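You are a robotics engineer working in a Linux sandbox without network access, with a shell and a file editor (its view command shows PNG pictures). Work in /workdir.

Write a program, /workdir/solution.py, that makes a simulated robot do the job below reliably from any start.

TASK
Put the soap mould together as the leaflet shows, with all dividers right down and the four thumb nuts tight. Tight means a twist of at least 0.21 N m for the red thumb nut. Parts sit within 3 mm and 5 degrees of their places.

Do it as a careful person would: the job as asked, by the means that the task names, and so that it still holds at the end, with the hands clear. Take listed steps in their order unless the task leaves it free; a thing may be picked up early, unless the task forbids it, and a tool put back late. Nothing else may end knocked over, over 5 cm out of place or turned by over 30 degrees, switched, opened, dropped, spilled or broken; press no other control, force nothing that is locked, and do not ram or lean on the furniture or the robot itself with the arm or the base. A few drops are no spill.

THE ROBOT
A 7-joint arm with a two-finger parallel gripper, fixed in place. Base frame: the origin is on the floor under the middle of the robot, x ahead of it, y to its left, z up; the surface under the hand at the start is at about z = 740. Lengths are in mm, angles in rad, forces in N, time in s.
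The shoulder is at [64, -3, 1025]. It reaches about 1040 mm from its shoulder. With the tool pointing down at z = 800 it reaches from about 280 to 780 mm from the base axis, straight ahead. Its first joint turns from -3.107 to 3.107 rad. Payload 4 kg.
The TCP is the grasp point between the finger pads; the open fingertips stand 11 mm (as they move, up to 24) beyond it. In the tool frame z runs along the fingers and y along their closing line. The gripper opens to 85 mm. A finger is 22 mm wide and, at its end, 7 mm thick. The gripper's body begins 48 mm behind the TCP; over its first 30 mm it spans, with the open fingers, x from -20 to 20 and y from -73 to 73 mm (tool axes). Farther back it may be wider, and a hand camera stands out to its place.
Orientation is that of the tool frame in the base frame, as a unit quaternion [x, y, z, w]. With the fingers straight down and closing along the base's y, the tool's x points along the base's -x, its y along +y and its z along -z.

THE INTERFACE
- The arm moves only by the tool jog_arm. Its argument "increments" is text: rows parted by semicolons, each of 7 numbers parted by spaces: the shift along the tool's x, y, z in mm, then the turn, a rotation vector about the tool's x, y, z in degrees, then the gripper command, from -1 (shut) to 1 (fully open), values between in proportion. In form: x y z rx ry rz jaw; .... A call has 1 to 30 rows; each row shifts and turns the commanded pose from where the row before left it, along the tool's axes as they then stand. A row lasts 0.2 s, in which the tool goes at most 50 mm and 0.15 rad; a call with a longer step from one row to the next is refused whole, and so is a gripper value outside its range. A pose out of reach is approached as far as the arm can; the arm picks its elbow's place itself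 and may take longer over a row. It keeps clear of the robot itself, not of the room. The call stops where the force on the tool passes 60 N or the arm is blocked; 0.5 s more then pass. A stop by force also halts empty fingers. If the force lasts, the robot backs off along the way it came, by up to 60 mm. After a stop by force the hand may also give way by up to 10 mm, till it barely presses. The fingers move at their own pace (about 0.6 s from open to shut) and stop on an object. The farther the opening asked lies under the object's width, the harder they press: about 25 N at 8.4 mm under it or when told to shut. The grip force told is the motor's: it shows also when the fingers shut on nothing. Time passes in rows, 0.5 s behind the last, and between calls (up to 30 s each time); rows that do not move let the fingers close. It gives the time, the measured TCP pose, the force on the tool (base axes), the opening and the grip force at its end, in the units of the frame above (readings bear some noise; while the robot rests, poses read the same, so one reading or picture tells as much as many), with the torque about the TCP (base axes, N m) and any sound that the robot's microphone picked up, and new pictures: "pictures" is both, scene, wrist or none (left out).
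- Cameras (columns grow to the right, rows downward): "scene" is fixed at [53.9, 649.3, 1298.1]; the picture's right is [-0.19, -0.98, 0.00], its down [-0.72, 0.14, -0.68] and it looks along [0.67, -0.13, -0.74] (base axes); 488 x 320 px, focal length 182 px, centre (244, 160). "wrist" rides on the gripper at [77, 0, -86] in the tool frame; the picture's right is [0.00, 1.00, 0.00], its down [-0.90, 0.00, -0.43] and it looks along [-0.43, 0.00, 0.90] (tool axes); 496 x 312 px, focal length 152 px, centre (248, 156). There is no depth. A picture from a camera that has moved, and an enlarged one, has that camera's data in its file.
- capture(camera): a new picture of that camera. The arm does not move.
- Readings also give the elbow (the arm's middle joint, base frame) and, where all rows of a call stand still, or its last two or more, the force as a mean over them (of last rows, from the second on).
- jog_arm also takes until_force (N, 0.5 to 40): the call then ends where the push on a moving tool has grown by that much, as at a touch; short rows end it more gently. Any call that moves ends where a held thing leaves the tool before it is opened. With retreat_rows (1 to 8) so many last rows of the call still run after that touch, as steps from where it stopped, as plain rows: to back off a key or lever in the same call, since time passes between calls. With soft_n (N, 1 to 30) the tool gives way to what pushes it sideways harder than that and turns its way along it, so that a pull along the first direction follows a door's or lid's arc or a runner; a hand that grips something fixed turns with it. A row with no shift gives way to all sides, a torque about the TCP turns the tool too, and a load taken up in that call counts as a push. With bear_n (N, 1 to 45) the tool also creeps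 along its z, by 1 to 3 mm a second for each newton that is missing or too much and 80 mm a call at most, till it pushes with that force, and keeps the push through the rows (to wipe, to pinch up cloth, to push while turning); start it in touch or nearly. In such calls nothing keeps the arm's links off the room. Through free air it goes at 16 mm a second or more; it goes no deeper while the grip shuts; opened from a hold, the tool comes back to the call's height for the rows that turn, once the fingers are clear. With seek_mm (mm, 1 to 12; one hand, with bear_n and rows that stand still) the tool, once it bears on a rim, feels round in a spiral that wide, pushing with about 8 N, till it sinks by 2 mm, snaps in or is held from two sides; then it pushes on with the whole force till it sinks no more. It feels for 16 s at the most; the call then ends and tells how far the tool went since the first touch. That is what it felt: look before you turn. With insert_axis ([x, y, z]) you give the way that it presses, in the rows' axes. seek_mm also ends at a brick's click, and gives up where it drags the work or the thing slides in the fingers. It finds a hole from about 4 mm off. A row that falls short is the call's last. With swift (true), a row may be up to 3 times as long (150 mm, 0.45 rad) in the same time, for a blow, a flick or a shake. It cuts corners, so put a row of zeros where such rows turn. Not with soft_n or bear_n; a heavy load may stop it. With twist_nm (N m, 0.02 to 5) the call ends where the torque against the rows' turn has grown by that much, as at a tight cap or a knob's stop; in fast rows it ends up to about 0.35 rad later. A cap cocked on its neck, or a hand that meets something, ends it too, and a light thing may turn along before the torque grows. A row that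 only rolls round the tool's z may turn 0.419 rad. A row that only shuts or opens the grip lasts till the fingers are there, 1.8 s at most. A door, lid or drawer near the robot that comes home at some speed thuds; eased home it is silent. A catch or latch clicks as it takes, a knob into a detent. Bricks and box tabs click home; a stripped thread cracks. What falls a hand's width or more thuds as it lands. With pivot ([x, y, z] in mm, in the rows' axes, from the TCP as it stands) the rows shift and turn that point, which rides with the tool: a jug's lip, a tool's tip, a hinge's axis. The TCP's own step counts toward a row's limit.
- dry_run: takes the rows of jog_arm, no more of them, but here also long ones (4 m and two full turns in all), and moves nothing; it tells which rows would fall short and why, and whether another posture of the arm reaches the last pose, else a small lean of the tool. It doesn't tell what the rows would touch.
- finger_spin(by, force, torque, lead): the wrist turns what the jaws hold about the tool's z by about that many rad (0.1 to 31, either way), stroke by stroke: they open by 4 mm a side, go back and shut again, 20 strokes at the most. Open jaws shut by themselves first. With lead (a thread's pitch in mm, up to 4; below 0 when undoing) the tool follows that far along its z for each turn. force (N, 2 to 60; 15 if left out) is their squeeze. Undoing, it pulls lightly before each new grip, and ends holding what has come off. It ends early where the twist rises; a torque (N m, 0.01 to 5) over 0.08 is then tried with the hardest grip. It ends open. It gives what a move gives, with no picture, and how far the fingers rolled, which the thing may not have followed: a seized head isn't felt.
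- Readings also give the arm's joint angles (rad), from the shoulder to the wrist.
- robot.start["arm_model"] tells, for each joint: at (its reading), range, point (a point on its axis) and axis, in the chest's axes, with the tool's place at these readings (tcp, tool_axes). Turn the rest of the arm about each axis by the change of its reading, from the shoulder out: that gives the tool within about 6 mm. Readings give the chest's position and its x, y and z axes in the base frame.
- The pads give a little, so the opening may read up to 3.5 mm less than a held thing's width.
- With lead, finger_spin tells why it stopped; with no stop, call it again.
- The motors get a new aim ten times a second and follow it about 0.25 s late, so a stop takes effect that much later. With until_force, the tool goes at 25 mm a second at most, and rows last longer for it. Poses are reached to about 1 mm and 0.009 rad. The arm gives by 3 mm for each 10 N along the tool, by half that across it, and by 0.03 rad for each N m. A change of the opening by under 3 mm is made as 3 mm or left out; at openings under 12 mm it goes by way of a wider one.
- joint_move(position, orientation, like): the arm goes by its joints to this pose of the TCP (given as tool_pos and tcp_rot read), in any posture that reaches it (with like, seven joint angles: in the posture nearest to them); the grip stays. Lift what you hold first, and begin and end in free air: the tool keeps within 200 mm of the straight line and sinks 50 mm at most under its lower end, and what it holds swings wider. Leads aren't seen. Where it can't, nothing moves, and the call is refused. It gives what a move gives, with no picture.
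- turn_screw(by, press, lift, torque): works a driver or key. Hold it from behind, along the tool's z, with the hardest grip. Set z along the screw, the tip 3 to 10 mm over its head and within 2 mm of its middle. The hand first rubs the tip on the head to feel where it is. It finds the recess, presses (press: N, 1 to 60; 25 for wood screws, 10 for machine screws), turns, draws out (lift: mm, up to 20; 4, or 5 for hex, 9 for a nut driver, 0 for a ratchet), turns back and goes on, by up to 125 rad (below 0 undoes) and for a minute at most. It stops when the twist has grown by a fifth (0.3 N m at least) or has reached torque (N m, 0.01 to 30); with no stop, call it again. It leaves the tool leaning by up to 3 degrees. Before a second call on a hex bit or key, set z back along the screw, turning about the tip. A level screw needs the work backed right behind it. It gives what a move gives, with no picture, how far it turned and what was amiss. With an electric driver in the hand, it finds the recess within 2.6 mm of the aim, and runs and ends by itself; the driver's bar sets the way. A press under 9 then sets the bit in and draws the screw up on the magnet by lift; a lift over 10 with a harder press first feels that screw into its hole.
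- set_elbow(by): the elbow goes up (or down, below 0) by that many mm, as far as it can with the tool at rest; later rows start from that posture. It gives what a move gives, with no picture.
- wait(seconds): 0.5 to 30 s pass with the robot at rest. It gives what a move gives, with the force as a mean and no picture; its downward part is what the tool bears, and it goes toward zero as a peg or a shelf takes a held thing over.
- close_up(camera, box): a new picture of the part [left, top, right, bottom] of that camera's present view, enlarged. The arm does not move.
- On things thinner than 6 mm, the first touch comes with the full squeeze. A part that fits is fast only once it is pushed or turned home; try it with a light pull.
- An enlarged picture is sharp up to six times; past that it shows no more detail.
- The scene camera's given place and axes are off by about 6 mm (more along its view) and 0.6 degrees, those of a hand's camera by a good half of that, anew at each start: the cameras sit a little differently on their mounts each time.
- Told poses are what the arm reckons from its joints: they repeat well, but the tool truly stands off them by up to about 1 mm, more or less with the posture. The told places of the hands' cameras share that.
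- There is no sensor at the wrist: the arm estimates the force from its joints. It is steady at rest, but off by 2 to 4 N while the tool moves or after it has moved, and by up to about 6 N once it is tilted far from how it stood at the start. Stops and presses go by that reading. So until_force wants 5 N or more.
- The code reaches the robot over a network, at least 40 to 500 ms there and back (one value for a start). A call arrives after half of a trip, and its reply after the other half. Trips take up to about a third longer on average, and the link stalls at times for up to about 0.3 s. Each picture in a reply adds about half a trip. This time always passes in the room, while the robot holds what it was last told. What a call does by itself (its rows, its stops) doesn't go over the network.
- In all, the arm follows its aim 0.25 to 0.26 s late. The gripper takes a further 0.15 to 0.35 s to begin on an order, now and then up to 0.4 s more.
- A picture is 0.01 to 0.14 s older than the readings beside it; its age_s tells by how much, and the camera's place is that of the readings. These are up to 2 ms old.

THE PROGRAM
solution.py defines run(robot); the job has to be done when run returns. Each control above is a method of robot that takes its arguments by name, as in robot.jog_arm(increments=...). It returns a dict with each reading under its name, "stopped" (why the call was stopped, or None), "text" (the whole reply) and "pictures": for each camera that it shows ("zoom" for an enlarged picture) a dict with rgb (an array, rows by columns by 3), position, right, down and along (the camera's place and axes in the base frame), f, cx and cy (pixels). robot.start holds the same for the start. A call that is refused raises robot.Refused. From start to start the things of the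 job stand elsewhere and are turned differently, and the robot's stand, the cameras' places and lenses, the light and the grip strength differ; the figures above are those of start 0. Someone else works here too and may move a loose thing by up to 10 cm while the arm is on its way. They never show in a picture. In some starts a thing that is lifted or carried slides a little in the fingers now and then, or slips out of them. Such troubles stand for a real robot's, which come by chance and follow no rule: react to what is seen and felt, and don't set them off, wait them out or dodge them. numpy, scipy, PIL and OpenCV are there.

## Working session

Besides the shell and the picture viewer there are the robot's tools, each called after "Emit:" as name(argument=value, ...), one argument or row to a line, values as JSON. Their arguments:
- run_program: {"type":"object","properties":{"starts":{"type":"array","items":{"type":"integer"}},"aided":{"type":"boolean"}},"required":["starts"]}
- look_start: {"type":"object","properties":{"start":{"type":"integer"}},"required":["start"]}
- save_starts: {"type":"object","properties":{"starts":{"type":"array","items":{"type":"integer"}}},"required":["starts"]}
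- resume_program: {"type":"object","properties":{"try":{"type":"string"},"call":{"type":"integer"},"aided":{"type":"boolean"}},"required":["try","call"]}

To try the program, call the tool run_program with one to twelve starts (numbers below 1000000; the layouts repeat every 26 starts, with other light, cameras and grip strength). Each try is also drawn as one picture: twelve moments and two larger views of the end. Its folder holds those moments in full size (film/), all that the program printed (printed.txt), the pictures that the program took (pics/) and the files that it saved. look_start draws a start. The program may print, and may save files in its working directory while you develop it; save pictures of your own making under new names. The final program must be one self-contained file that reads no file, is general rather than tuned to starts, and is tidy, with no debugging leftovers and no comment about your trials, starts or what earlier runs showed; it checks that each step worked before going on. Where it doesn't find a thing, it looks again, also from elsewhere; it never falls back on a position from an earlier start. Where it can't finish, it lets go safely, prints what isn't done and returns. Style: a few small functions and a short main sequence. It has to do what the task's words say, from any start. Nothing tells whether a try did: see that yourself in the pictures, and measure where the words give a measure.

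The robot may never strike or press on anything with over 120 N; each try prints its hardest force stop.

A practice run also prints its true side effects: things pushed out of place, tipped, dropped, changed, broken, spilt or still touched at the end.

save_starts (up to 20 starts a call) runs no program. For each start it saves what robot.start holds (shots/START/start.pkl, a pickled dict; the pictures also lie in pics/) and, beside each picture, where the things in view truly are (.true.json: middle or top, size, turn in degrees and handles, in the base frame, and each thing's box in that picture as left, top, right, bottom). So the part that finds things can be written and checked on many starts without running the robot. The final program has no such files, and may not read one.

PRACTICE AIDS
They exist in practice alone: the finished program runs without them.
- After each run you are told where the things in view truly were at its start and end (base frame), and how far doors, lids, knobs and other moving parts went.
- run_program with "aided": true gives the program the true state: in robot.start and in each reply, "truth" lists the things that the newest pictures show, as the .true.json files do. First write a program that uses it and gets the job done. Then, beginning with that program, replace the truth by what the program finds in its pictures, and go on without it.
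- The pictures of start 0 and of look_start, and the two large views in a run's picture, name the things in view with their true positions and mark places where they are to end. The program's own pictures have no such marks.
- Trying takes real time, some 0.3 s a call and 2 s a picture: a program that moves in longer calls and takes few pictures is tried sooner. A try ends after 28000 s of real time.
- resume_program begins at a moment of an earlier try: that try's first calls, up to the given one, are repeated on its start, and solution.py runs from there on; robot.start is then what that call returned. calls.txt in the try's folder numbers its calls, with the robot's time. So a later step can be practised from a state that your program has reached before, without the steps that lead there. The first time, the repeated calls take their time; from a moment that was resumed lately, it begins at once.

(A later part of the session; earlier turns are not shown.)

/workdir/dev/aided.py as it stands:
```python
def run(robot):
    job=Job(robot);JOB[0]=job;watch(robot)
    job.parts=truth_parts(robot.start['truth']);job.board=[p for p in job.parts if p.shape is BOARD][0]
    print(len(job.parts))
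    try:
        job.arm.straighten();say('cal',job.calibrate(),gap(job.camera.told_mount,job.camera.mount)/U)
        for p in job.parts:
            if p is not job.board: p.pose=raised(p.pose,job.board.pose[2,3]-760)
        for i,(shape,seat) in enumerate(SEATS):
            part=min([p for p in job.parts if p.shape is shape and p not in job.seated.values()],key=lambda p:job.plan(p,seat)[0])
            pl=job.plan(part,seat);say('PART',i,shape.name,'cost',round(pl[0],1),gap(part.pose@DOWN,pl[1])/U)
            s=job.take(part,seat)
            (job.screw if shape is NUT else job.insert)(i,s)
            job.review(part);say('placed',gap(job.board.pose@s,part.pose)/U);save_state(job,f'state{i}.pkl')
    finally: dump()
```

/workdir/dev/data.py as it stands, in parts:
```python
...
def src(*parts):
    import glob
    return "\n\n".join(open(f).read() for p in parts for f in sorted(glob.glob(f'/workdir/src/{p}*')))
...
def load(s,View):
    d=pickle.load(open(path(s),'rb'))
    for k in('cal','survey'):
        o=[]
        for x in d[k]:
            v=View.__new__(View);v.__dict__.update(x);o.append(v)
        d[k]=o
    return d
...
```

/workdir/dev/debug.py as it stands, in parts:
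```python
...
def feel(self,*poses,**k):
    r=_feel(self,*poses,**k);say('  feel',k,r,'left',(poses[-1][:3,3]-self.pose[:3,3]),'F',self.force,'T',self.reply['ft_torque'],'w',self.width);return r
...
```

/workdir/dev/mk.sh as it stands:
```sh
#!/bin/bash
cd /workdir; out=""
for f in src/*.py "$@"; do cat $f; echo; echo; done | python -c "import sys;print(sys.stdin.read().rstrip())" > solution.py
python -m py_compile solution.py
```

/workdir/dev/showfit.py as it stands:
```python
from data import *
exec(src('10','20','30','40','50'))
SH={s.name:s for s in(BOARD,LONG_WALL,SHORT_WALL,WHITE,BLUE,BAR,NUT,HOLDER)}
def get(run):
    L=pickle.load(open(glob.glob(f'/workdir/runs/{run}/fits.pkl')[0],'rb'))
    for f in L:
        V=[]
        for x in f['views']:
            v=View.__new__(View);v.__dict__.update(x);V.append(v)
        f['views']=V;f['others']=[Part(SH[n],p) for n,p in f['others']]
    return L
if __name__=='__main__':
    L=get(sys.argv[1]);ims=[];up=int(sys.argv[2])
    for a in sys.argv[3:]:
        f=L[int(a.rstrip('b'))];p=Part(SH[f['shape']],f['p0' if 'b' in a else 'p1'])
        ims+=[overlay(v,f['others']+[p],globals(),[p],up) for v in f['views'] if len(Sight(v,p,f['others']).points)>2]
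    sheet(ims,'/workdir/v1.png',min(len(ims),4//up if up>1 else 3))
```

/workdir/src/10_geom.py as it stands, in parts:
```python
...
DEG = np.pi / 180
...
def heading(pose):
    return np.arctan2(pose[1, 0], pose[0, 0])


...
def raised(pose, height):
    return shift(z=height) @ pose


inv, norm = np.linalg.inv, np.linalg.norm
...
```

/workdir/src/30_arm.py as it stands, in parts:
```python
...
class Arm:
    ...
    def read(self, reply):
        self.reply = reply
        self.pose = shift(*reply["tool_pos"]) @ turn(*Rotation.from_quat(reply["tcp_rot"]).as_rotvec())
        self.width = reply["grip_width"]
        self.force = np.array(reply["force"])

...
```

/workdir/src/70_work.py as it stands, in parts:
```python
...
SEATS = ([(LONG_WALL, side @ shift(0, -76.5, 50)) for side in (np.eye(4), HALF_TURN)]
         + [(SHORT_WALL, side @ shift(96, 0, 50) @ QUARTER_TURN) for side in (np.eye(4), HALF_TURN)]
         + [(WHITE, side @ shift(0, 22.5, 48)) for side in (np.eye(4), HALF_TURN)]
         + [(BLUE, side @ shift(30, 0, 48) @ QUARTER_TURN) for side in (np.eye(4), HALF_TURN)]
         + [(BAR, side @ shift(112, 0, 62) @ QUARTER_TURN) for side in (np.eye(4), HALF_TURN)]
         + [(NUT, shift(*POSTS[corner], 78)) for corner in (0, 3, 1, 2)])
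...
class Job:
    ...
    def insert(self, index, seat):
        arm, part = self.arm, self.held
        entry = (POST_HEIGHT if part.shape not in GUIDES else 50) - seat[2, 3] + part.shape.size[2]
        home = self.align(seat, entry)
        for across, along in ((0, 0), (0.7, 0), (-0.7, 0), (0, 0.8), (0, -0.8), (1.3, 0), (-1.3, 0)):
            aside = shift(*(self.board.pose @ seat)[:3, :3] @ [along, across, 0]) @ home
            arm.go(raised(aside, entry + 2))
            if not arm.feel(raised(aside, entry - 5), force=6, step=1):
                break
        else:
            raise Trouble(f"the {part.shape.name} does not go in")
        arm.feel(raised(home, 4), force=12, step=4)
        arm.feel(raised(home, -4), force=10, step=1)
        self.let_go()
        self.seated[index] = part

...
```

View /workdir/runs/016_start3/film.png

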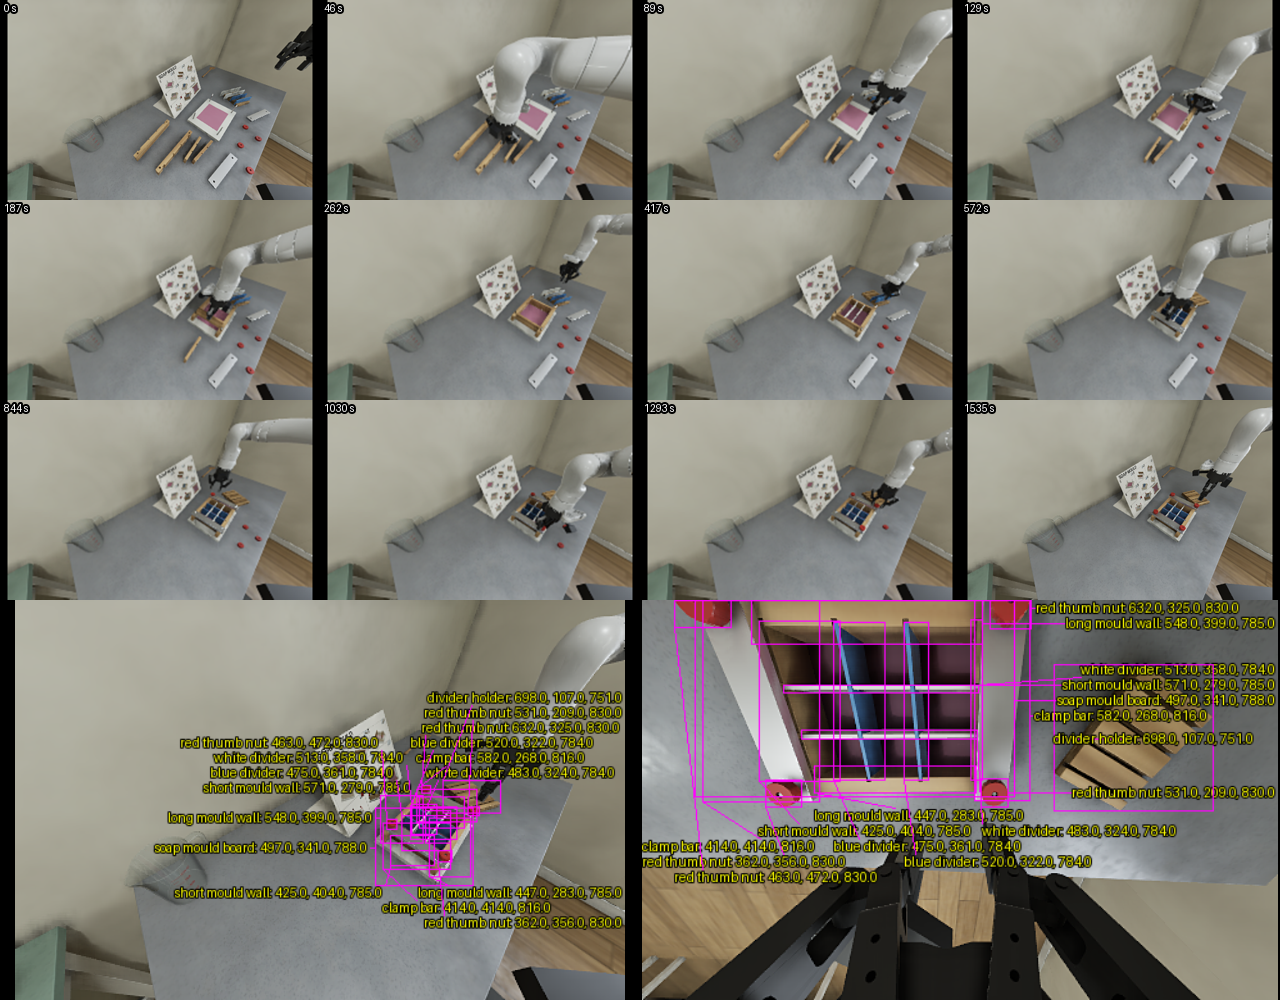

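```bash
cd /workdir && cat > dev/t6.py <<'E'
from showfit import *
exec(src('70'))
for i in range(14):
    try: d=pickle.load(open(f'/workdir/runs/{sys.argv[1]}/state{i}.pkl','rb'))
    except: break
    B=[p for n,p in d['parts'] if n=='board'][0]
    print(i,B[:3,3].round(1),round(heading(B)/DEG,2),' '.join('(%.1f %.1f %.1f)'%tuple((inv(B)@d['parts'][j][1])[:3,3]-SEATS[k][1][:3,3]) for k,j in d['seated'].items() if k<10))
E
cd dev; python t6.py 016_start3; sed -n '/PART 4/,/PART 5/p' ../runs/016_start3/printed.txt | cut -c1-140
```

```text
0 [498.1 340.8 760.3] 138.88 (-0.2 -0.8 0.4)
1 [497.9 340.9 760.3] 138.86 (-0.3 -0.5 0.3) (-0.1 -0.4 -0.1)
2 [497.9 340.9 760.1] 138.87 (-0.2 -0.4 0.2) (-0.1 -0.4 -0.1) (0.1 -1.4 0.3)
3 [498.  340.8 760.3] 138.87 (-0.3 -0.5 0.2) (-0.3 -0.5 -0.1) (0.0 -1.3 0.4) (-0.3 -0.9 0.1)
4 [497.8 340.9 760.2] 138.86 (-0.3 -0.6 0.2) (-0.2 -0.5 -0.1) (-0.0 -1.2 0.4) (-0.3 -1.0 0.1) (-0.2 -1.6 0.2)
5 [498.  340.8 760.3] 138.85 (-0.3 -0.7 0.1) (-0.3 -0.4 -0.1) (0.0 -1.6 0.3) (-0.4 -1.8 -0.0) (-0.3 -1.6 0.1) (-0.8 -2.2 0.0)
6 [498.1 340.8 760.2] 138.86 (-0.1 -0.7 0.1) (-0.3 -0.3 -0.2) (0.1 -1.0 0.1) (-0.4 -1.7 -0.1) (-0.1 -0.9 0.1) (-0.1 -1.8 -0.0) (-0.1 -1.3 -0.1)
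7 [498.  340.7 760.4] 138.89 (-0.1 -0.7 0.0) (-0.1 -0.4 -0.2) (0.1 -0.2 0.2) (-0.3 -1.2 -0.1) (-0.0 -0.4 0.0) (-0.0 -1.6 -0.0) (-0.0 -0.6 -0.0) (0.2 -0.9 0.1)
8 [498.  340.8 760.4] 138.84 (-0.0 -0.7 -0.0) (-0.1 -0.4 -0.2) (0.1 0.0 0.2) (-0.3 -1.0 -0.2) (-0.1 -0.4 -0.0) (-0.0 -1.3 -0.1) (-0.1 -0.5 0.0) (0.1 -0.9 0.0) (-0.1 -1.0 0.5)
9 [497.8 340.8 760.4] 138.83 (-0.3 -0.8 -0.0) (-0.3 -0.4 -0.2) (-0.1 -0.1 0.3) (-1.1 -1.2 -0.2) (-0.3 -0.4 -0.1) (-0.3 -1.1 -0.1) (-0.3 -0.5 0.1) (-0.2 -1.0 -0.0) (-0.4 -0.9 0.4) (-0.0 -0.4 -0.7)
10 [498.2 340.7 760.2] 138.78 (-0.3 -0.8 -0.0) (-0.2 -0.5 -0.2) (0.1 -0.2 0.3) (-1.2 -1.1 -0.1) (-0.3 -0.5 -0.1) (-0.3 -0.5 -0.1) (-0.3 -0.6 0.1) (-0.1 -1.0 -0.0) (-0.3 -0.9 0.3) (0.1 -0.3 -0.7)
11 [497.7 340.6 760.2] 138.82 (-0.3 -0.7 -0.1) (-0.5 -0.4 -0.2) (-0.0 0.2 0.3) (-1.2 -1.3 -0.1) (-0.4 -0.4 -0.1) (-0.3 -0.4 -0.1) (-0.4 -0.6 0.1) (-0.2 -0.9 -0.1) (-0.4 -0.5 0.3) (-0.1 -0.4 -0.7)
12 [497.3 340.7 760.2] 138.7 (-0.2 -0.9 -0.1) (-0.4 -0.4 -0.2) (-0.0 0.3 0.3) (-1.1 -1.3 -0.1) (-0.5 -0.4 -0.1) (-0.3 -0.5 -0.1) (-0.3 -0.4 0.1) (-0.2 -1.0 -0.1) (-0.4 -0.7 0.3) (-0.1 -0.6 -0.7)
13 [497.3 340.9 760.1] 138.93 (-0.3 -0.9 -0.1) (-0.1 -0.2 -0.2) (-0.3 -0.7 0.4) (-1.2 -1.4 -0.1) (-0.6 -0.8 -0.1) (-0.5 -1.1 -0.1) (-0.2 -0.9 0.0) (-0.1 -0.9 -0.2) (-0.9 -1.0 0.2) (-0.1 -0.1 -0.7)
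[254] PART 4 white divider cost 0.0 [ 0.    0.    5.66  0.    0.   -0.  ]
[262]   fit 54 white divider q0.93 [ 0.1  -0.31  0.01  0.    0.   -0.18] n 2
[264]   grip 14.0 14.0 0.0 F [ 1.  -0.2 -1.3]
[278]   feel {'force': 8, 'step': 4} False left [-0.05  0.41  0.72] F [0.3 4.4 0.7] T [-0.64, 0.1, 0.0] w 14.0
[280]   grip 0 3.9 28.1 F [0.4 4.5 0.8]
[280]   TRUEHOLD [0.1  0.27 0.38] [186.0, 4.0, 48.0] [748.0, 796.0]
[280]   fit 55 white divider q0.72 [-0.21  0.47 -0.01 -0.   -0.03  0.  ] n 2
[298]   TRUEHOLD [-0.1  -0.74  0.57] [186.0, 4.0, 48.0] [850.0, 899.0]
[298]   fit 56 white divider q0.64 [ 0.12 -0.35  0.02  0.   -0.02 -0.08] n 2
[298]   fit 57 board q0.83 [-0.15  0.19 -0.14  0.    0.    0.03] n 2
[298]   fit 59 short wall q0.00 [-0.02  0.    0.    0.   -0.    0.  ] n 2
[301]   TRUEHOLD [ 0.13 -0.33  0.49] [186.0, 4.0, 48.0] [813.0, 861.0]
[301]   fit 60 white divider q0.56 [-0.02  0.06  0.02  0.   -0.02  0.05] n 4
[301]   fit 61 board q0.82 [-0.08 -0.03 -0.11 -0.    0.   -0.01] n 4
[301]   fit 63 short wall q0.00 [ 0. -0.  0.  0.  0. -0.] n 4
[308]   feel {'force': 6, 'step': 1} False left [-0.42 -0.23  0.54] F [ 1.   1.2 -1.9] T [-0.12, 0.16, -0.04] w 3.9
[312]   feel {'force': 12, 'step': 4} False left [-0.22 -0.03  0.64] F [ 0.1  3.1 -0.4] T [-0.48, 0.08, 0.02] w 3.9
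[314]   feel {'force': 10, 'step': 1} False left [-0.52 -0.23 -4.16] F [-2.   1.5  6.7] T [-0.18, 0.21, 0.08] w 3.9
[317]   grip 14.0 14.0 0.0 F [-0.1  1.   0. ]
[327]   fit 64 board q0.86 [ 0.38 -0.13  0.15 -0.   -0.   -0.03] n 8
[327]   fit 65 white divider q0.91 [-0.19  0.02  0.05  0.    0.28 -0.05] n 8
[327] placed [ 0.17  1.59  0.2   0.26  0.12 -0.08]
[327] STATE state4.pkl calls 102 326.8
[327] PART 5 white divider cost 0.0 [ 0.    0.    5.66  0.    0.   -0.  ]
```

```bash
cd /workdir && sed -i 's/enumerate(SEATS):/enumerate(SEATS[:10]):/' dev/aided.py && python - <<'E'
p='/workdir/src/70_work.py';s=open(p).read()
s=s.replace("arm.feel(raised(home, -4), force=10, step=1)","arm.feel(raised(home, -2.5), force=10, step=1.5)")
open(p,'w').write(s)
E
dev/mk.sh dev/debug.py dev/aided.py
```

```text
(no output)
```

Emit:
run_program(
  starts=[0,1,2,4,5,7],
  aided=true,
)

```text
start 0: the program crashed; ended at 99 s after 61 calls; force stops 0; side effects: none; picture: runs/017_start0/film.png
truly, at the start (base frame, mm): soap mould board middle [452.0, 327.0, 788.0], turned -44.0 degrees; long mould wall middle [433.0, 632.0, 765.0], turned -67.0 degrees; short mould wall middle [212.0, 521.0, 765.0], turned -51.0 degrees; long mould wall middle [242.0, 597.0, 765.0], turned -48.0 degrees; short mould wall middle [229.0, 438.0, 765.0], turned -53.0 degrees; white divider middle [683.0, 202.0, 772.0], turned -48.0 degrees; blue divider middle [627.0, 151.0, 772.0], turned -48.0 degrees; clamp bar middle [142.0, 403.0, 746.0], turned -53.0 degrees; white divider middle [711.0, 228.0, 772.0], turned -48.0 degrees; blue divider middle [655.0, 176.0, 772.0], turned -48.0 degrees; clamp bar middle [500.0, 81.0, 746.0], turned 31.0 degrees; red thumb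 nut middle [258.0, 269.0, 748.0], turned 86.0 degrees; red thumb nut middle [343.0, 180.0, 748.0], turned 124.0 degrees; red thumb nut middle [407.0, 171.0, 748.0], turned -39.0 degrees; red thumb nut middle [373.0, 122.0, 748.0], turned 94.0 degrees
truly, at the end (base frame, mm): soap mould board middle [452.0, 327.0, 788.0], turned -44.0 degrees; long mould wall middle [325.0, 518.0, 761.0], turned -68.0 degrees; short mould wall middle [212.0, 521.0, 765.0], turned -51.0 degrees; long mould wall middle [505.0, 381.0, 785.0], turned -44.0 degrees; short mould wall middle [229.0, 438.0, 765.0], turned -53.0 degrees; blue divider middle [627.0, 151.0, 772.0], turned -48.0 degrees; clamp bar middle [142.0, 403.0, 746.0], turned -53.0 degrees; clamp bar middle [500.0, 81.0, 746.0], turned 31.0 degrees; red thumb nut middle [258.0, 269.0, 748.0], turned 86.0 degrees; red thumb nut middle [343.0, 180.0, 748.0], turned 124.0 degrees; red thumb nut middle [407.0, 171.0, 748.0], turned -39.0 degrees; red thumb nut middle [373.0, 122.0, 748.0], turned 94.0 degrees; soap mould leaflet middle [743.0, 436.0, 873.0], turned -46.0 degrees
28.5 0.1 F [-0.7 -0.6  0. ]
[80]   fit 6 board q0.83 [-0.04 -0.22  0.3  -0.   -0.    0.01] n 8
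[80]   fit 7 long wall q0.74 [-0.07  0.    0.39 -0.   -0.01  0.02] n 8
[80] placed [-0.47  0.68  0.05 -0.11  0.01  0.02]
[80] STATE state0.pkl calls 26 79.8
[80] PART 1 long wall cost 0.4 [-0.   -0.    5.59 -0.8   0.59  0.  ]
[86]   fit 10 long wall q0.96 [-0.8  -0.07  0.03  0.    0.    0.39] n 2
[88]   grip 28.5 28.5 0.0 F [-1.4 -0.2  1.6]
[94]   feel {'force': 8, 'step': 4} False left [-0.12 -0.01  0.5 ] F [-0.6  0.   1.8] T [0.11, -0.27, -0.14] w 28.5
[95]   grip 0 17.9 24.6 F [-0.7  0.3  2.3]
[95]   TRUEHOLD [ 1.73 -0.16 -0.59] [260.0, 18.0, 50.0] [740.0, 790.0]
[95]   fit 11 long wall q0.81 [ 0.39 -0.57 -0.17 -0.    0.01 -0.04] n 2
[97]   TEXT jog_arm time_s: 99.3 | tool_pos: [336.9, 468.2, 905.8] | tcp_rot: [0.549, 0.836, 0.016, 0.001] | force: [-0.2, 0.2, 0.6] | ft_torque: [0.1, -0.04, -0.03] | grip_width: 0.0 | gripper_force: 18.7 | joint angles: [1.225, 0.66, 0.328, 1.407, -0.223, 1.079, 1.117] | elbow: [153.0, 242.1, 1355.9] | joints allow a turn about the tool's z of: [4.712, -2.793] | chest position: [0.3, 0.1, 1024.6] | chest axes: [[1.0, 0.0, 0.0], [0.0, 1.0, -0.0001], [0.0, 0.0001, 1.0]] | stopped in row 9: the held thing left the tool; the commanded pose is now the measured one
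real 62
Traceback (most recent call last):
  File "solution.py", line 839, in run
    (job.screw if shape is NUT else job.insert)(i,s)
    ~~~~~~~~~~~~~~~~~~~~~~~~~~~~~~~~~~~~~~~~~~~^^^^^
  File "solution.py", line 708, in insert
    home = self.align(seat, entry)
  File "solution.py", line 693, in align
    self.travel(arm.in_reach(raised(goal @ inv(self.hold), POST_HEIGHT + 15 - seat[2, 3] + shape.size[2])))
    ~~~~~~~~~~~^^^^^^^^^^^^^^^^^^^^^^^^^^^^^^^^^^^^^^^^^^^^^^^^^^^^^^^^^^^^^^^^^^^^^^^^^^^^^^^^^^^^^^^^^^^^
  File "solution.py", line 606, in travel
    self.arm.go(*self.arm.route(goal, self.carry_height(), np.inf if near else reach))
    ~~~~~~~~~~~^^^^^^^^^^^^^^^^^^^^^^^^^^^^^^^^^^^^^^^^^^^^^^^^^^^^^^^^^^^^^^^^^^^^^^^
  File "solution.py", line 254, in go
    raise Trouble("the arm was stopped: " + self.reply["stopped"])
<run_path>.Trouble: the arm was stopped: stopped in row 9: the held thing left the tool; the commanded pose is now the measured one

start 1: the program crashed; ended at 392 s after 255 calls; force stops 0; side effects: sm cross1 is still touched; picture: runs/017_start1/film.png
truly, at the start (base frame, mm): soap mould board middle [485.0, 324.0, 788.0], turned -51.0 degrees; long mould wall middle [330.0, 626.0, 765.0], turned -54.0 degrees; short mould wall middle [238.0, 504.0, 765.0], turned -52.0 degrees; long mould wall middle [226.0, 613.0, 765.0], turned -57.0 degrees; short mould wall middle [218.0, 458.0, 765.0], turned -50.0 degrees; white divider middle [756.0, 159.0, 772.0], turned -39.0 degrees; blue divider middle [708.0, 100.0, 772.0], turned -39.0 degrees; clamp bar middle [149.0, 388.0, 746.0], turned 99.0 degrees; white divider middle [780.0, 188.0, 772.0], turned -39.0 degrees; blue divider middle [732.0, 129.0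, 772.0], turned -39.0 degrees; clamp bar middle [592.0, 40.0, 746.0], turned 164.0 degrees; red thumb nut middle [282.0, 312.0, 748.0], turned -108.0 degrees; red thumb nut middle [295.0, 201.0, 748.0], turned -149.0 degrees; red thumb nut middle [394.0, 172.0, 748.0], turned -57.0 degrees; red thumb nut middle [397.0, 91.0, 748.0], turned 2.0 degrees
truly, at the end (base frame, mm): soap mould board middle [485.0, 324.0, 788.0], turned -51.0 degrees; long mould wall middle [544.0, 373.0, 785.0], turned -51.0 degrees; short mould wall middle [546.0, 250.0, 785.0], turned -141.0 degrees; long mould wall middle [426.0, 277.0, 785.0], turned 129.0 degrees; short mould wall middle [425.0, 400.0, 785.0], turned 39.0 degrees; white divider middle [469.0, 311.0, 784.0], turned 129.0 degrees; blue divider middle [465.0, 347.0, 852.0], turned 39.0 degrees; clamp bar middle [149.0, 388.0, 746.0], turned 99.0 degrees; white divider middle [504.0, 339.0, 784.0], turned 129.0 degrees; blue divider middle [731.0, 128.0, 772.0], turned -39.0 degrees; clamp bar middle [592.0, 40.0, 746.0], turned 164.0 degrees; red thumb nut middle [282.0, 312.0, 748.0], turned -108.0 degrees; red thumb nut middle [295.0, 201.0, 748.0], turned -149.0 degrees; red thumb nut middle [394.0, 172.0, 748.0], turned -57.0 degrees; red thumb nut middle [397.0, 91.0, 748.0], turned 2.0 degrees; soap mould leaflet middle [696.0, 545.0, 873.0], turned -39.0 degrees
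.67  0.67 -1.  ] [186.0, 4.0, 48.0] [851.0, 899.0]
[340]   fit 74 white divider q0.73 [-0.1  -0.3  -0.04  0.   -0.01  0.16] n 4
[340]   fit 75 board q0.91 [ 0.21  0.23 -0.09  0.   -0.    0.04] n 4
[343]   TRUEHOLD [-1.01 -0.14 -0.45] [186.0, 4.0, 48.0] [813.0, 861.0]
[343]   fit 78 white divider q0.82 [-0.03 -0.07  0.01  0.   -0.01  0.03] n 4
[343]   fit 79 board q0.88 [-0.25  0.18  0.13  0.   -0.    0.01] n 4
[343]   fit 80 short wall q0.14 [ 0.08  0.01 -0.   -0.    0.   -0.  ] n 4
[350]   feel {'force': 6, 'step': 1} False left [-0.71 -0.43  0.51] F [-0.6  0.   2.4] T [-0.2, 0.0, 0.06] w 4.0
[353]   feel {'force': 12, 'step': 4} False left [-0.21  0.47  0.21] F [ 0.7 -0.3  1.4] T [0.01, 0.13, 0.16] w 4.0
[355]   feel {'force': 10, 'step': 1.5} False left [-1.21  0.07 -2.49] F [-0.4 -0.9  6.8] T [-0.03, 0.15, 0.15] w 4.0
[357]   grip 14.0 14.0 0.2 F [ 0.3 -0.7  3.1]
[367]   fit 82 board q0.86 [ 0.22 -0.39 -0.01  0.    0.   -0.08] n 8
[367]   fit 83 white divider q0.82 [ 0.09 -0.63 -0.23 -0.    0.03 -0.03] n 8
[367]   fit 84 board q0.38 [ 0.01 -0.02 -0.    0.   -0.    0.01] n 8
[367] placed [ 0.6   1.38 -0.24 -0.2  -0.06 -0.35]
[367] STATE state5.pkl calls 122 366.8
[367] PART 6 blue divider cost 0.0 [   0.      0.      5.66    0.      0.   -180.  ]
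[374]   fit 91 blue divider q0.88 [-0.47  1.38 -0.    0.    0.   -0.02] n 2
[375]   grip 14.0 14.0 0.1 F [-2.2  0.2  1.4]
[381]   feel {'force': 8, 'step': 4} False left [ 0.4   0.63 -0.76] F [-0.7  1.7  1.4] T [-0.26, 0.03, 0.09] w 14.0
[383]   grip 0 4.0 35.8 F [-0.8  1.6  1.4]
[383]   TRUEHOLD [ 0.01  0.21 -0.91] [142.0, 4.0, 48.0] [748.0, 796.0]
[383]   fit 92 blue divider q0.80 [-0.09  0.11 -0.05  0.    0.04  0.04] n 2
[391]   SLIP? [ 0.54 -0.37 21.64] [142.0, 4.0, 48.0] [828.0, 876.0]
[391]   fit 93 blue divider q0.00 [-1.2   0.53  0.   -0.    0.   -0.01] n 4
real 302
Traceback (most recent call last):
  File "solution.py", line 839, in run
    (job.screw if shape is NUT else job.insert)(i,s)
    ~~~~~~~~~~~~~~~~~~~~~~~~~~~~~~~~~~~~~~~~~~~^^^^^
  File "solution.py", line 708, in insert
    home = self.align(seat, entry)
  File "solution.py", line 698, in align
    raise Trouble(f"the {shape.name} is not in the hand as it was")
<run_path>.Trouble: the blue divider is not in the hand as it was

start 2: the program ran to its end; ended at 584 s after 397 calls; force stops 0; side effects: none; picture: runs/017_start2/film.png
truly, at the start (base frame, mm): soap mould board middle [462.0, 432.0, 788.0], turned -45.0 degrees; long mould wall middle [232.0, 774.0, 765.0], turned -35.0 degrees; short mould wall middle [194.0, 622.0, 765.0], turned -43.0 degrees; long mould wall middle [241.0, 656.0, 765.0], turned -50.0 degrees; short mould wall middle [145.0, 595.0, 765.0], turned -60.0 degrees; white divider middle [726.0, 276.0, 772.0], turned -64.0 degrees; blue divider middle [658.0, 243.0, 772.0], turned -64.0 degrees; clamp bar middle [78.0, 534.0, 746.0], turned -34.0 degrees; white divider middle [760.0, 293.0, 772.0], turned -64.0 degrees; blue divider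 middle [692.0, 259.0, 772.0], turned -64.0 degrees; clamp bar middle [570.0, 110.0, 746.0], turned -79.0 degrees; red thumb nut middle [292.0, 353.0, 748.0], turned -166.0 degrees; red thumb nut middle [445.0, 251.0, 748.0], turned -139.0 degrees; red thumb nut middle [371.0, 298.0, 748.0], turned 43.0 degrees; red thumb nut middle [406.0, 136.0, 748.0], turned -89.0 degrees
truly, at the end (base frame, mm): soap mould board middle [462.0, 432.0, 788.0], turned -45.0 degrees; long mould wall middle [408.0, 377.0, 785.0], turned 135.0 degrees; short mould wall middle [395.0, 500.0, 785.0], turned 45.0 degrees; long mould wall middle [517.0, 486.0, 785.0], turned -45.0 degrees; short mould wall middle [529.0, 363.0, 785.0], turned -135.0 degrees; white divider middle [447.0, 416.0, 784.0], turned 134.0 degrees; blue divider middle [441.0, 452.0, 807.0], turned -135.0 degrees; clamp bar middle [540.0, 353.0, 821.0], turned -135.0 degrees; white divider middle [479.0, 448.0, 784.0], turned 134.0 degrees; blue divider middle [484.0, 411.0, 784.0], turned -135.0 degrees; clamp bar middle [383.0, 511.0, 816.0], turned -135.0 degrees; red thumb nut middle [292.0, 353.0, 748.0], turned -166.0 degrees; red thumb nut middle [445.0, 251.0, 748.0], turned -139.0 degrees; red thumb nut middle [371.0, 298.0, 748.0], turned 43.0 degrees; red thumb nut middle [406.0, 136.0, 748.0], turned -89.0 degrees; soap mould leaflet middle [581.0, 702.0, 873.0], turned -52.0 degrees
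] F [ 1.4 -0.2  3.8] T [0.1, 0.47, 0.0] w 36.0
[531]   grip 46.0 46.3 0.2 F [2.1 0.2 0. ]
[538]   fit 138 board q0.65 [-0.02 -0.25  0.13  0.   -0.   -0.01] n 8
[538]   fit 139 clamp bar q0.81 [-0.62  0.28  0.51 -0.   -0.12 -0.03] n 8
[538]   fit 143 short wall q0.45 [-0.17  0.16 -0.   -0.   -0.   -0.1 ] n 8
[538]   fit 144 short wall q0.33 [ 0.13  0.06  0.02  0.   -0.    0.  ] n 8
[538]   fit 145 white divider q0.40 [ 0.03  0.12  0.   -0.   -0.    0.18] n 8
[538]   fit 146 white divider q0.49 [ 0.12 -0.1  -0.01  0.   -0.    0.  ] n 8
[538] placed [ 0.33  0.17  0.13  0.14 -0.1  -0.14]
[538] STATE state8.pkl calls 180 538.1
[538] PART 9 clamp bar cost 0.0 [ -0.     0.   -12.55   0.    -0.     0.  ]
[545]   fit 150 clamp bar q0.86 [-0.27 -0.38 -0.01  0.    0.    0.16] n 2
[546]   grip 46.0 46.3 0.0 F [ 2.1 -0.3  0.7]
[552]   feel {'force': 8, 'step': 4} False left [-0.76  0.26  0.19] F [1.7 0.8 1. ] T [-0.22, 0.4, 0.15] w 46.3
[553]   grip 0 36.0 27.9 F [2.8 0.1 1. ]
[553]   TRUEHOLD [ 0.83  0.68 -0.36] [184.0, 36.0, 12.0] [740.0, 752.0]
[553]   fit 151 clamp bar q0.82 [ 0.53 -0.69  0.05 -0.    0.03 -0.24] n 2
[561]   TRUEHOLD [-0.11 -0.48 -0.71] [184.0, 36.0, 12.0] [850.0, 863.0]
[561]   fit 152 clamp bar q0.89 [ 0.17 -0.08  0.13  0.    0.05  0.11] n 4
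[561]   fit 153 board q0.64 [-0.18  1.59 -0.11 -0.    0.   -0.22] n 4
[564]   TRUEHOLD [ 0.51 -0.63 -0.19] [184.0, 36.0, 12.0] [840.0, 852.0]
[564]   fit 154 clamp bar q0.89 [ 0.07  0.04  0.03  0.    0.03 -0.01] n 4
[564]   fit 155 board q0.71 [ 0.17 -1.62 -0.08 -0.   -0.    0.18] n 4
[570]   feel {'force': 6, 'step': 1} False left [-0.3  -0.28  0.06] F [ 1.8 -0.8 -0.8] T [-0.01, 0.36, -0.03] w 36.0
[573]   feel {'force': 12, 'step': 4} False left [ 0.4  -0.28 -1.44] F [ 3.1 -0.7  2.9] T [-0.01, 0.49, -0.01] w 36.0
[574]   feel {'force': 10, 'step': 1.5} True left [ 0.7   0.02 -7.64] F [ 2.2 -1.6  1.1] T [0.33, 0.21, 0.09] w 36.0
[576]   grip 46.0 46.3 0.0 F [ 2.8 -1.3 -0.1]
[583]   fit 156 board q0.65 [ 0.01  0.26 -0.07 -0.   -0.    0.01] n 8
[583]   fit 157 clamp bar q0.47 [-2.02 -0.5  -0.4   0.    0.03  0.38] n 8
[583]   fit 161 short wall q0.49 [-0.12  0.   -0.01 -0.    0.    0.06] n 8
[583]   fit 162 short wall q0.15 [-0.   -0.04 -0.06 -0.    0.   -0.04] n 8
[583]   fit 163 white divider q0.44 [-0.19 -0.26  0.   -0.    0.   -0.21] n 8
[583]   fit 168 clamp bar q0.48 [ 0.01 -0.01 -0.    0.    0.   -0.01] n 8
[583] placed [-2.65  0.26  4.73  0.12  0.36  0.25]
[583] STATE state9.pkl calls 198 582.7
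real 486

start 4: the program crashed; ended at 491 s after 364 calls; force stops 0; side effects: none; picture: runs/017_start4/film.png
truly, at the start (base frame, mm): soap mould board middle [531.0, -180.0, 788.0], turned -94.0 degrees; long mould wall middle [597.0, 190.0, 765.0], turned -85.0 degrees; short mould wall middle [483.0, 78.0, 765.0], turned -89.0 degrees; long mould wall middle [544.0, 200.0, 765.0], turned -90.0 degrees; short mould wall middle [426.0, 109.0, 765.0], turned -88.0 degrees; white divider middle [565.0, -449.0, 772.0], turned -87.0 degrees; blue divider middle [489.0, -452.0, 772.0], turned -87.0 degrees; clamp bar middle [344.0, 134.0, 746.0], turned -112.0 degrees; white divider middle [603.0, -447.0, 772.0], turned -87.0 degrees; blue divider middle [527.0, -451.0, 772.0], turned -87.0 degrees; clamp bar middle [381.0, -495.0, 746.0], turned -114.0 degrees; red thumb nut middle [326.0, -47.0, 748.0], turned 7.0 degrees; red thumb nut middle [302.0, -261.0, 748.0], turned -167.0 degrees; red thumb nut middle [348.0, -166.0, 748.0], turned 75.0 degrees; red thumb nut middle [359.0, -310.0, 748.0], turned -111.0 degrees; divider holder middle [546.0, -450.0, 751.0], turned -87.0 degrees
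truly, at the end (base frame, mm): soap mould board middle [531.0, -180.0, 788.0], turned -94.0 degrees; long mould wall middle [456.0, -175.0, 785.0], turned 86.0 degrees; short mould wall middle [540.0, -85.0, 785.0], turned -4.0 degrees; long mould wall middle [608.0, -186.0, 785.0], turned -94.0 degrees; short mould wall middle [525.0, -277.0, 785.0], turned 176.0 degrees; white divider middle [510.0, -179.0, 784.0], turned 86.0 degrees; blue divider middle [534.0, -151.0, 784.0], turned -4.0 degrees; clamp bar middle [317.0, 82.0, 746.0], turned -112.0 degrees; white divider middle [555.0, -182.0, 784.0], turned 86.0 degrees; blue divider middle [530.0, -211.0, 784.0], turned -4.0 degrees; clamp bar middle [541.0, -69.0, 816.0], turned -4.0 degrees; red thumb nut middle [326.0, -47.0, 748.0], turned 7.0 degrees; red thumb nut middle [348.0, -166.0, 748.0], turned 75.0 degrees
   -0.   -0.    0.2 ] n 8
[430] placed [-1.26  0.97  0.   -0.13  0.03  0.17]
[430] STATE state7.pkl calls 160 429.8
[430] PART 8 clamp bar cost 0.0 [   0.      0.    -12.55    0.      0.   -180.  ]
[440]   fit 132 clamp bar q0.85 [ 0.09  0.24  0.02  0.    0.   -0.12] n 2
[442]   grip 46.0 46.0 0.0 F [-0.7  0.6 -0.8]
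[447]   feel {'force': 8, 'step': 4} False left [ 0.22  0.38 -0.75] F [-0.4  1.4  0.8] T [-0.24, -0.08, 0.01] w 46.0
[449]   grip 0 35.9 39.8 F [-1.3  0.5  2.1]
[449]   TRUEHOLD [ 0.09 -0.13 -0.5 ] [184.0, 36.0, 12.0] [740.0, 752.0]
[449]   fit 133 clamp bar q0.81 [ 0.23  0.07  0.04 -0.   -0.01  0.04] n 2
[457]   TRUEHOLD [ 0.   -0.17 -0.16] [184.0, 36.0, 12.0] [849.0, 861.0]
[457]   fit 134 clamp bar q0.73 [-0.02  0.19 -0.02  0.    0.    0.09] n 4
[457]   fit 135 board q0.87 [ 0.12  0.03  0.02 -0.   -0.    0.01] n 4
[460]   TRUEHOLD [-0.05  0.45 -0.58] [184.0, 36.0, 12.0] [839.0, 851.0]
[460]   fit 136 clamp bar q0.73 [-0.01  0.02 -0.03  0.    0.01  0.01] n 4
[460]   fit 137 board q0.89 [-0.02 -0.03 -0.02 -0.   -0.    0.02] n 4
[466]   feel {'force': 6, 'step': 1} False left [-0.09  0.37  0.76] F [ 0.4  0.6 -1.1] T [-0.07, 0.04, 0.26] w 35.9
[468]   feel {'force': 12, 'step': 4} False left [-0.59  0.57  0.86] F [ 0.8  0.7 -1.6] T [-0.05, 0.09, 0.15] w 35.9
[470]   feel {'force': 10, 'step': 1.5} False left [-0.99  0.37 -2.74] F [-1.4  1.2  5.5] T [-0.18, 0.08, 0.2] w 35.9
[471]   grip 46.0 46.4 0.0 F [ 0.   1.3 -0.5]
[478]   fit 138 board q0.86 [-0.08 -0.03 -0.04 -0.    0.   -0.02] n 8
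[478]   fit 139 clamp bar q0.86 [ 0.38 -0.28 -0.68 -0.   -0.13  0.16] n 8
[478] placed [-0.61  0.06 -0.45 -0.02  0.04  0.12]
[478] STATE state8.pkl calls 179 477.5
[478] PART 9 clamp bar cost 0.0 [  0.     0.   -12.55   0.    -0.     0.  ]
[484]   fit 150 clamp bar q0.89 [-0.44 -0.2   0.01  0.    0.    0.44] n 2
[485]   grip 46.0 46.4 0.0 F [-0.1 -0.2  0.3]
[490]   feel {'force': 8, 'step': 4} True left [ 0.42  0.12 -8.76] F [ 0.6 -0.6  1.8] T [-0.02, 0.2, 0.21] w 46.4
real 412
Traceback (most recent call last):
  File "solution.py", line 838, in run
    s=job.take(part,seat)
  File "solution.py", line 654, in take
    raise Trouble(f"the fingers met something at the {part.shape.name}")
<run_path>.Trouble: the fingers met something at the clamp bar

start 5: the program ran to its end; ended at 513 s after 390 calls; force stops 0; side effects: none; picture: runs/017_start5/film.png
truly, at the start (base frame, mm): soap mould board middle [576.0, 335.0, 788.0], turned -39.0 degrees; long mould wall middle [359.0, 637.0, 765.0], turned -35.0 degrees; short mould wall middle [308.0, 510.0, 765.0], turned -53.0 degrees; long mould wall middle [323.0, 577.0, 765.0], turned -49.0 degrees; short mould wall middle [283.0, 467.0, 765.0], turned -45.0 degrees; white divider middle [794.0, 161.0, 772.0], turned -27.0 degrees; blue divider middle [760.0, 93.0, 772.0], turned -27.0 degrees; clamp bar middle [215.0, 461.0, 746.0], turned -50.0 degrees; white divider middle [811.0, 195.0, 772.0], turned -27.0 degrees; blue divider middle [777.0, 127.0, 772.0], turned -27.0 degrees; clamp bar middle [680.0, -14.0, 746.0], turned -175.0 degrees; red thumb nut middle [347.0, 325.0, 748.0], turned -129.0 degrees; red thumb nut middle [483.0, 203.0, 748.0], turned 133.0 degrees; red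 thumb nut middle [406.0, 253.0, 748.0], turned 66.0 degrees; red thumb nut middle [451.0, 151.0, 748.0], turned 171.0 degrees
truly, at the end (base frame, mm): soap mould board middle [576.0, 335.0, 788.0], turned -39.0 degrees; long mould wall middle [624.0, 395.0, 785.0], turned -39.0 degrees; short mould wall middle [652.0, 276.0, 785.0], turned -129.0 degrees; long mould wall middle [529.0, 275.0, 785.0], turned 141.0 degrees; short mould wall middle [501.0, 394.0, 785.0], turned 51.0 degrees; white divider middle [563.0, 317.0, 784.0], turned 142.0 degrees; blue divider middle [553.0, 354.0, 784.0], turned 51.0 degrees; clamp bar middle [663.0, 265.0, 816.0], turned 52.0 degrees; white divider middle [591.0, 353.0, 784.0], turned 142.0 degrees; blue divider middle [601.0, 316.0, 784.0], turned 52.0 degrees; clamp bar middle [488.0, 406.0, 816.0], turned -129.0 degrees; red thumb nut middle [347.0, 325.0, 748.0], turned -129.0 degrees; red thumb nut middle [483.0, 203.0, 748.0], turned 133.0 degrees; red thumb nut middle [406.0, 253.0, 748.0], turned 66.0 degrees; red thumb nut middle [451.0, 151.0, 748.0], turned 171.0 degrees; soap mould leaflet middle [732.0, 515.0, 873.0], turned -48.0 degrees
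51.0]
[446]   fit 136 clamp bar q0.86 [ 0.01  0.02  0.01  0.    0.02 -0.  ] n 4
[446]   fit 137 board q0.85 [-0.22  0.09 -0.11 -0.   -0.   -0.02] n 4
[452]   feel {'force': 6, 'step': 1} False left [-0.56 -0.39  0.77] F [-0.2 -1.2 -2.4] T [0.25, -0.02, 0.02] w 35.9
[454]   feel {'force': 12, 'step': 4} False left [-0.36 -0.09  0.27] F [-0.7 -0.5 -2.6] T [0.15, -0.18, 0.14] w 35.9
[456]   feel {'force': 10, 'step': 1.5} False left [-0.56 -0.49 -2.93] F [-2.1 -1.7  4. ] T [0.03, -0.26, 0.01] w 35.9
[458]   grip 46.0 46.3 0.0 F [-0.8 -0.5 -1.3]
[464]   fit 138 board q0.83 [ 0.15  0.25  0.18  0.   -0.    0.01] n 8
[464]   fit 139 clamp bar q0.88 [0.32 0.19 0.26 0.   0.19 0.11] n 8
[464]   fit 143 short wall q0.26 [-0.08 -0.1   0.03  0.   -0.    0.09] n 8
[464] placed [ 1.16 -0.05  0.71 -0.06  0.2  -0.11]
[464] STATE state8.pkl calls 174 464.3
[464] PART 9 clamp bar cost 0.0 [   0.      0.    -12.55   -0.      0.   -180.  ]
[473]   fit 150 clamp bar q0.93 [-0.08  1.56 -0.02  0.    0.   -0.14] n 2
[474]   grip 46.0 46.3 0.1 F [-0.9 -0.2  0.1]
[479]   feel {'force': 8, 'step': 4} False left [-0.04  0.44 -0.27] F [-0.3 -0.4 -0.6] T [0.14, -0.16, 0.03] w 46.3
[481]   grip 0 35.9 42.8 F [ 0.   0.  -0.1]
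[481]   TRUEHOLD [ 0.05 -0.34 -1.22] [184.0, 36.0, 12.0] [740.0, 752.0]
[481]   fit 151 clamp bar q0.82 [ 0.27  0.97 -0.02 -0.   -0.03  0.13] n 2
[491]   TRUEHOLD [ 0.17 -1.06 -1.44] [184.0, 36.0, 12.0] [851.0, 865.0]
[491]   fit 152 clamp bar q0.90 [-0.11 -0.03  0.06  0.   -0.03 -0.07] n 4
[491]   fit 153 board q0.78 [-0.55 -0.27 -0.09 -0.    0.   -0.02] n 4
[494]   TRUEHOLD [ 0.34 -1.16 -1.58] [184.0, 36.0, 12.0] [840.0, 853.0]
[494]   fit 154 clamp bar q0.86 [-0.01  0.07  0.01 -0.    0.01  0.01] n 4
[494]   fit 155 board q0.74 [ 0.51  0.06  0.06 -0.   -0.    0.03] n 4
[500]   feel {'force': 6, 'step': 1} False left [0.07 0.44 0.28] F [ 0.   0.5 -1.7] T [0.16, -0.02, 0.01] w 35.9
[502]   feel {'force': 12, 'step': 4} False left [-0.03  0.54 -0.32] F [-0.8 -1.3 -2.7] T [0.27, -0.36, 0.06] w 35.9
[504]   feel {'force': 10, 'step': 1.5} False left [-0.13  0.44 -2.32] F [0.5 0.  1.6] T [0.13, 0.19, 0.12] w 35.9
[506]   grip 46.0 46.3 0.2 F [ 0.3 -0.6  0.4]
[512]   fit 156 board q0.86 [ 0.06  0.13 -0.04  0.    0.    0.02] n 8
[512]   fit 157 clamp bar q0.85 [ 0.37 -0.42 -0.03  0.   -0.09  0.07] n 8
[512]   fit 161 short wall q0.13 [-0.05  0.03  0.03 -0.    0.   -0.06] n 8
[512] placed [ 0.46 -0.06 -0.19 -0.04 -0.15  0.14]
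[512] STATE state9.pkl calls 193 512.0
real 442

start 7: the program crashed; ended at 420 s after 304 calls; force stops 0; side effects: sm cross2 is still touched; picture: runs/017_start7/film.png
truly, at the start (base frame, mm): soap mould board middle [576.0, 317.0, 788.0], turned -50.0 degrees; long mould wall middle [458.0, 761.0, 765.0], turned -37.0 degrees; short mould wall middle [300.0, 534.0, 765.0], turned -37.0 degrees; long mould wall middle [345.0, 565.0, 765.0], turned 131.0 degrees; short mould wall middle [286.0, 451.0, 765.0], turned -44.0 degrees; white divider middle [810.0, 144.0, 772.0], turned -52.0 degrees; blue divider middle [750.0, 97.0, 772.0], turned -52.0 degrees; clamp bar middle [261.0, 353.0, 746.0], turned -23.0 degrees; white divider middle [840.0, 167.0, 772.0], turned -52.0 degrees; blue divider middle [780.0, 121.0, 772.0], turned -52.0 degrees; clamp bar middle [679.0, -24.0, 746.0], turned 26.0 degrees; red thumb nut middle [332.0, 234.0, 748.0], turned 90.0 degrees; red thumb nut middle [427.0, 262.0, 748.0], turned -21.0 degrees; red thumb nut middle [377.0, 163.0, 748.0], turned 4.0 degrees; red thumb nut middle [486.0, 166.0, 748.0], turned -106.0 degrees
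truly, at the end (base frame, mm): soap mould board middle [576.0, 317.0, 788.0], turned -50.0 degrees; long mould wall middle [519.0, 267.0, 785.0], turned 131.0 degrees; short mould wall middle [640.0, 245.0, 785.0], turned -139.0 degrees; long mould wall middle [635.0, 367.0, 785.0], turned -50.0 degrees; short mould wall middle [515.0, 391.0, 785.0], turned 41.0 degrees; white divider middle [560.0, 303.0, 784.0], turned -49.0 degrees; blue divider middle [558.0, 340.0, 784.0], turned -140.0 degrees; clamp bar middle [261.0, 353.0, 746.0], turned -23.0 degrees; white divider middle [595.0, 332.0, 784.0], turned 131.0 degrees; blue divider middle [596.0, 294.0, 838.0], turned 41.0 degrees; clamp bar middle [679.0, -24.0, 746.0], turned 26.0 degrees; red thumb nut middle [332.0, 234.0, 748.0], turned 90.0 degrees; red thumb nut middle [427.0, 262.0, 748.0], turned -21.0 degrees; red thumb nut middle [377.0, 163.0, 748.0], turned 4.0 degrees; red thumb nut middle [486.0, 166.0, 748.0], turned -106.0 degrees; soap mould leaflet middle [781.0, 474.0, 873.0], turned -38.0 degrees
.0, 48.0] [814.0, 862.0]
[368]   fit 97 blue divider q0.33 [ 0.07  0.02  0.01  0.   -0.    0.04] n 4
[368]   fit 98 board q0.79 [-0.12 -0.09  0.12 -0.    0.   -0.03] n 4
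[374]   feel {'force': 6, 'step': 1} False left [-0.1   0.06  0.13] F [ 1.3 -0.5  1.1] T [-0.12, 0.13, -0.08] w 4.0
[377]   feel {'force': 12, 'step': 4} False left [-0.5  -0.04  0.23] F [-0.2 -0.1  0.9] T [-0.09, 0.06, 0.01] w 4.0
[379]   feel {'force': 10, 'step': 1.5} False left [-0.7  -0.74 -2.17] F [-1.2 -0.3  4.4] T [-0.05, -0.25, -0.1] w 4.0
[381]   grip 14.0 13.9 0.1 F [-0.3  0.4  0.3]
[387]   fit 101 board q0.62 [ 0.25 -0.16 -0.07 -0.    0.   -0.01] n 8
[387]   fit 102 blue divider q0.71 [-0.3  -0.15  0.23 -0.    0.08  0.03] n 8
[387]   fit 108 white divider q0.27 [-0.32  0.79 -0.    0.    0.    0.16] n 8
[387]   fit 109 white divider q0.45 [-0.64 -0.7  -0.    0.    0.   -0.36] n 8
[387] placed [ 1.37 -0.12 -0.12 -0.01  0.07 -0.04]
[387] STATE state6.pkl calls 138 387.0
[387] PART 7 blue divider cost 1.0 [  -0.      0.      5.66    0.37   -0.69 -180.  ]
[397]   fit 111 blue divider q0.68 [ 0.26 -0.67  0.    0.    0.   -0.47] n 2
[399]   grip 14.3 13.9 0.0 F [-1.8 -0.9  0.8]
[404]   feel {'force': 8, 'step': 4} False left [-0.63 -0.38  0.7 ] F [ 0.1 -0.7  0.2] T [-0.12, 0.13, -0.03] w 13.9
[406]   grip 0 4.0 29.4 F [ 0.2 -0.7  0.2]
[406]   TRUEHOLD [ 0.08  0.01 -0.53] [142.0, 4.0, 48.0] [748.0, 796.0]
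[406]   fit 112 blue divider q0.82 [-0.7   0.04 -0.05  0.   -0.   -0.06] n 2
[417]   TRUEHOLD [-0.32  0.28 -0.88] [142.0, 4.0, 48.0] [851.0, 899.0]
[417]   fit 113 blue divider q0.33 [ 0.01 -0.03 -0.    0.    0.    0.11] n 4
[417]   fit 114 board q0.64 [-0.52  0.36 -0.04 -0.   -0.    0.02] n 4
[420]   TRUEHOLD [-0.28 -0.19 -0.69] [142.0, 4.0, 48.0] [814.0, 862.0]
[420]   fit 117 blue divider q0.00 [-0.27  0.05  0.    0.    0.    0.02] n 4
real 357
Traceback (most recent call last):
  File "solution.py", line 839, in run
    (job.screw if shape is NUT else job.insert)(i,s)
    ~~~~~~~~~~~~~~~~~~~~~~~~~~~~~~~~~~~~~~~~~~~^^^^^
  File "solution.py", line 708, in insert
    home = self.align(seat, entry)
  File "solution.py", line 698, in align
    raise Trouble(f"the {shape.name} is not in the hand as it was")
<run_path>.Trouble: the blue divider is not in the hand as it was
```

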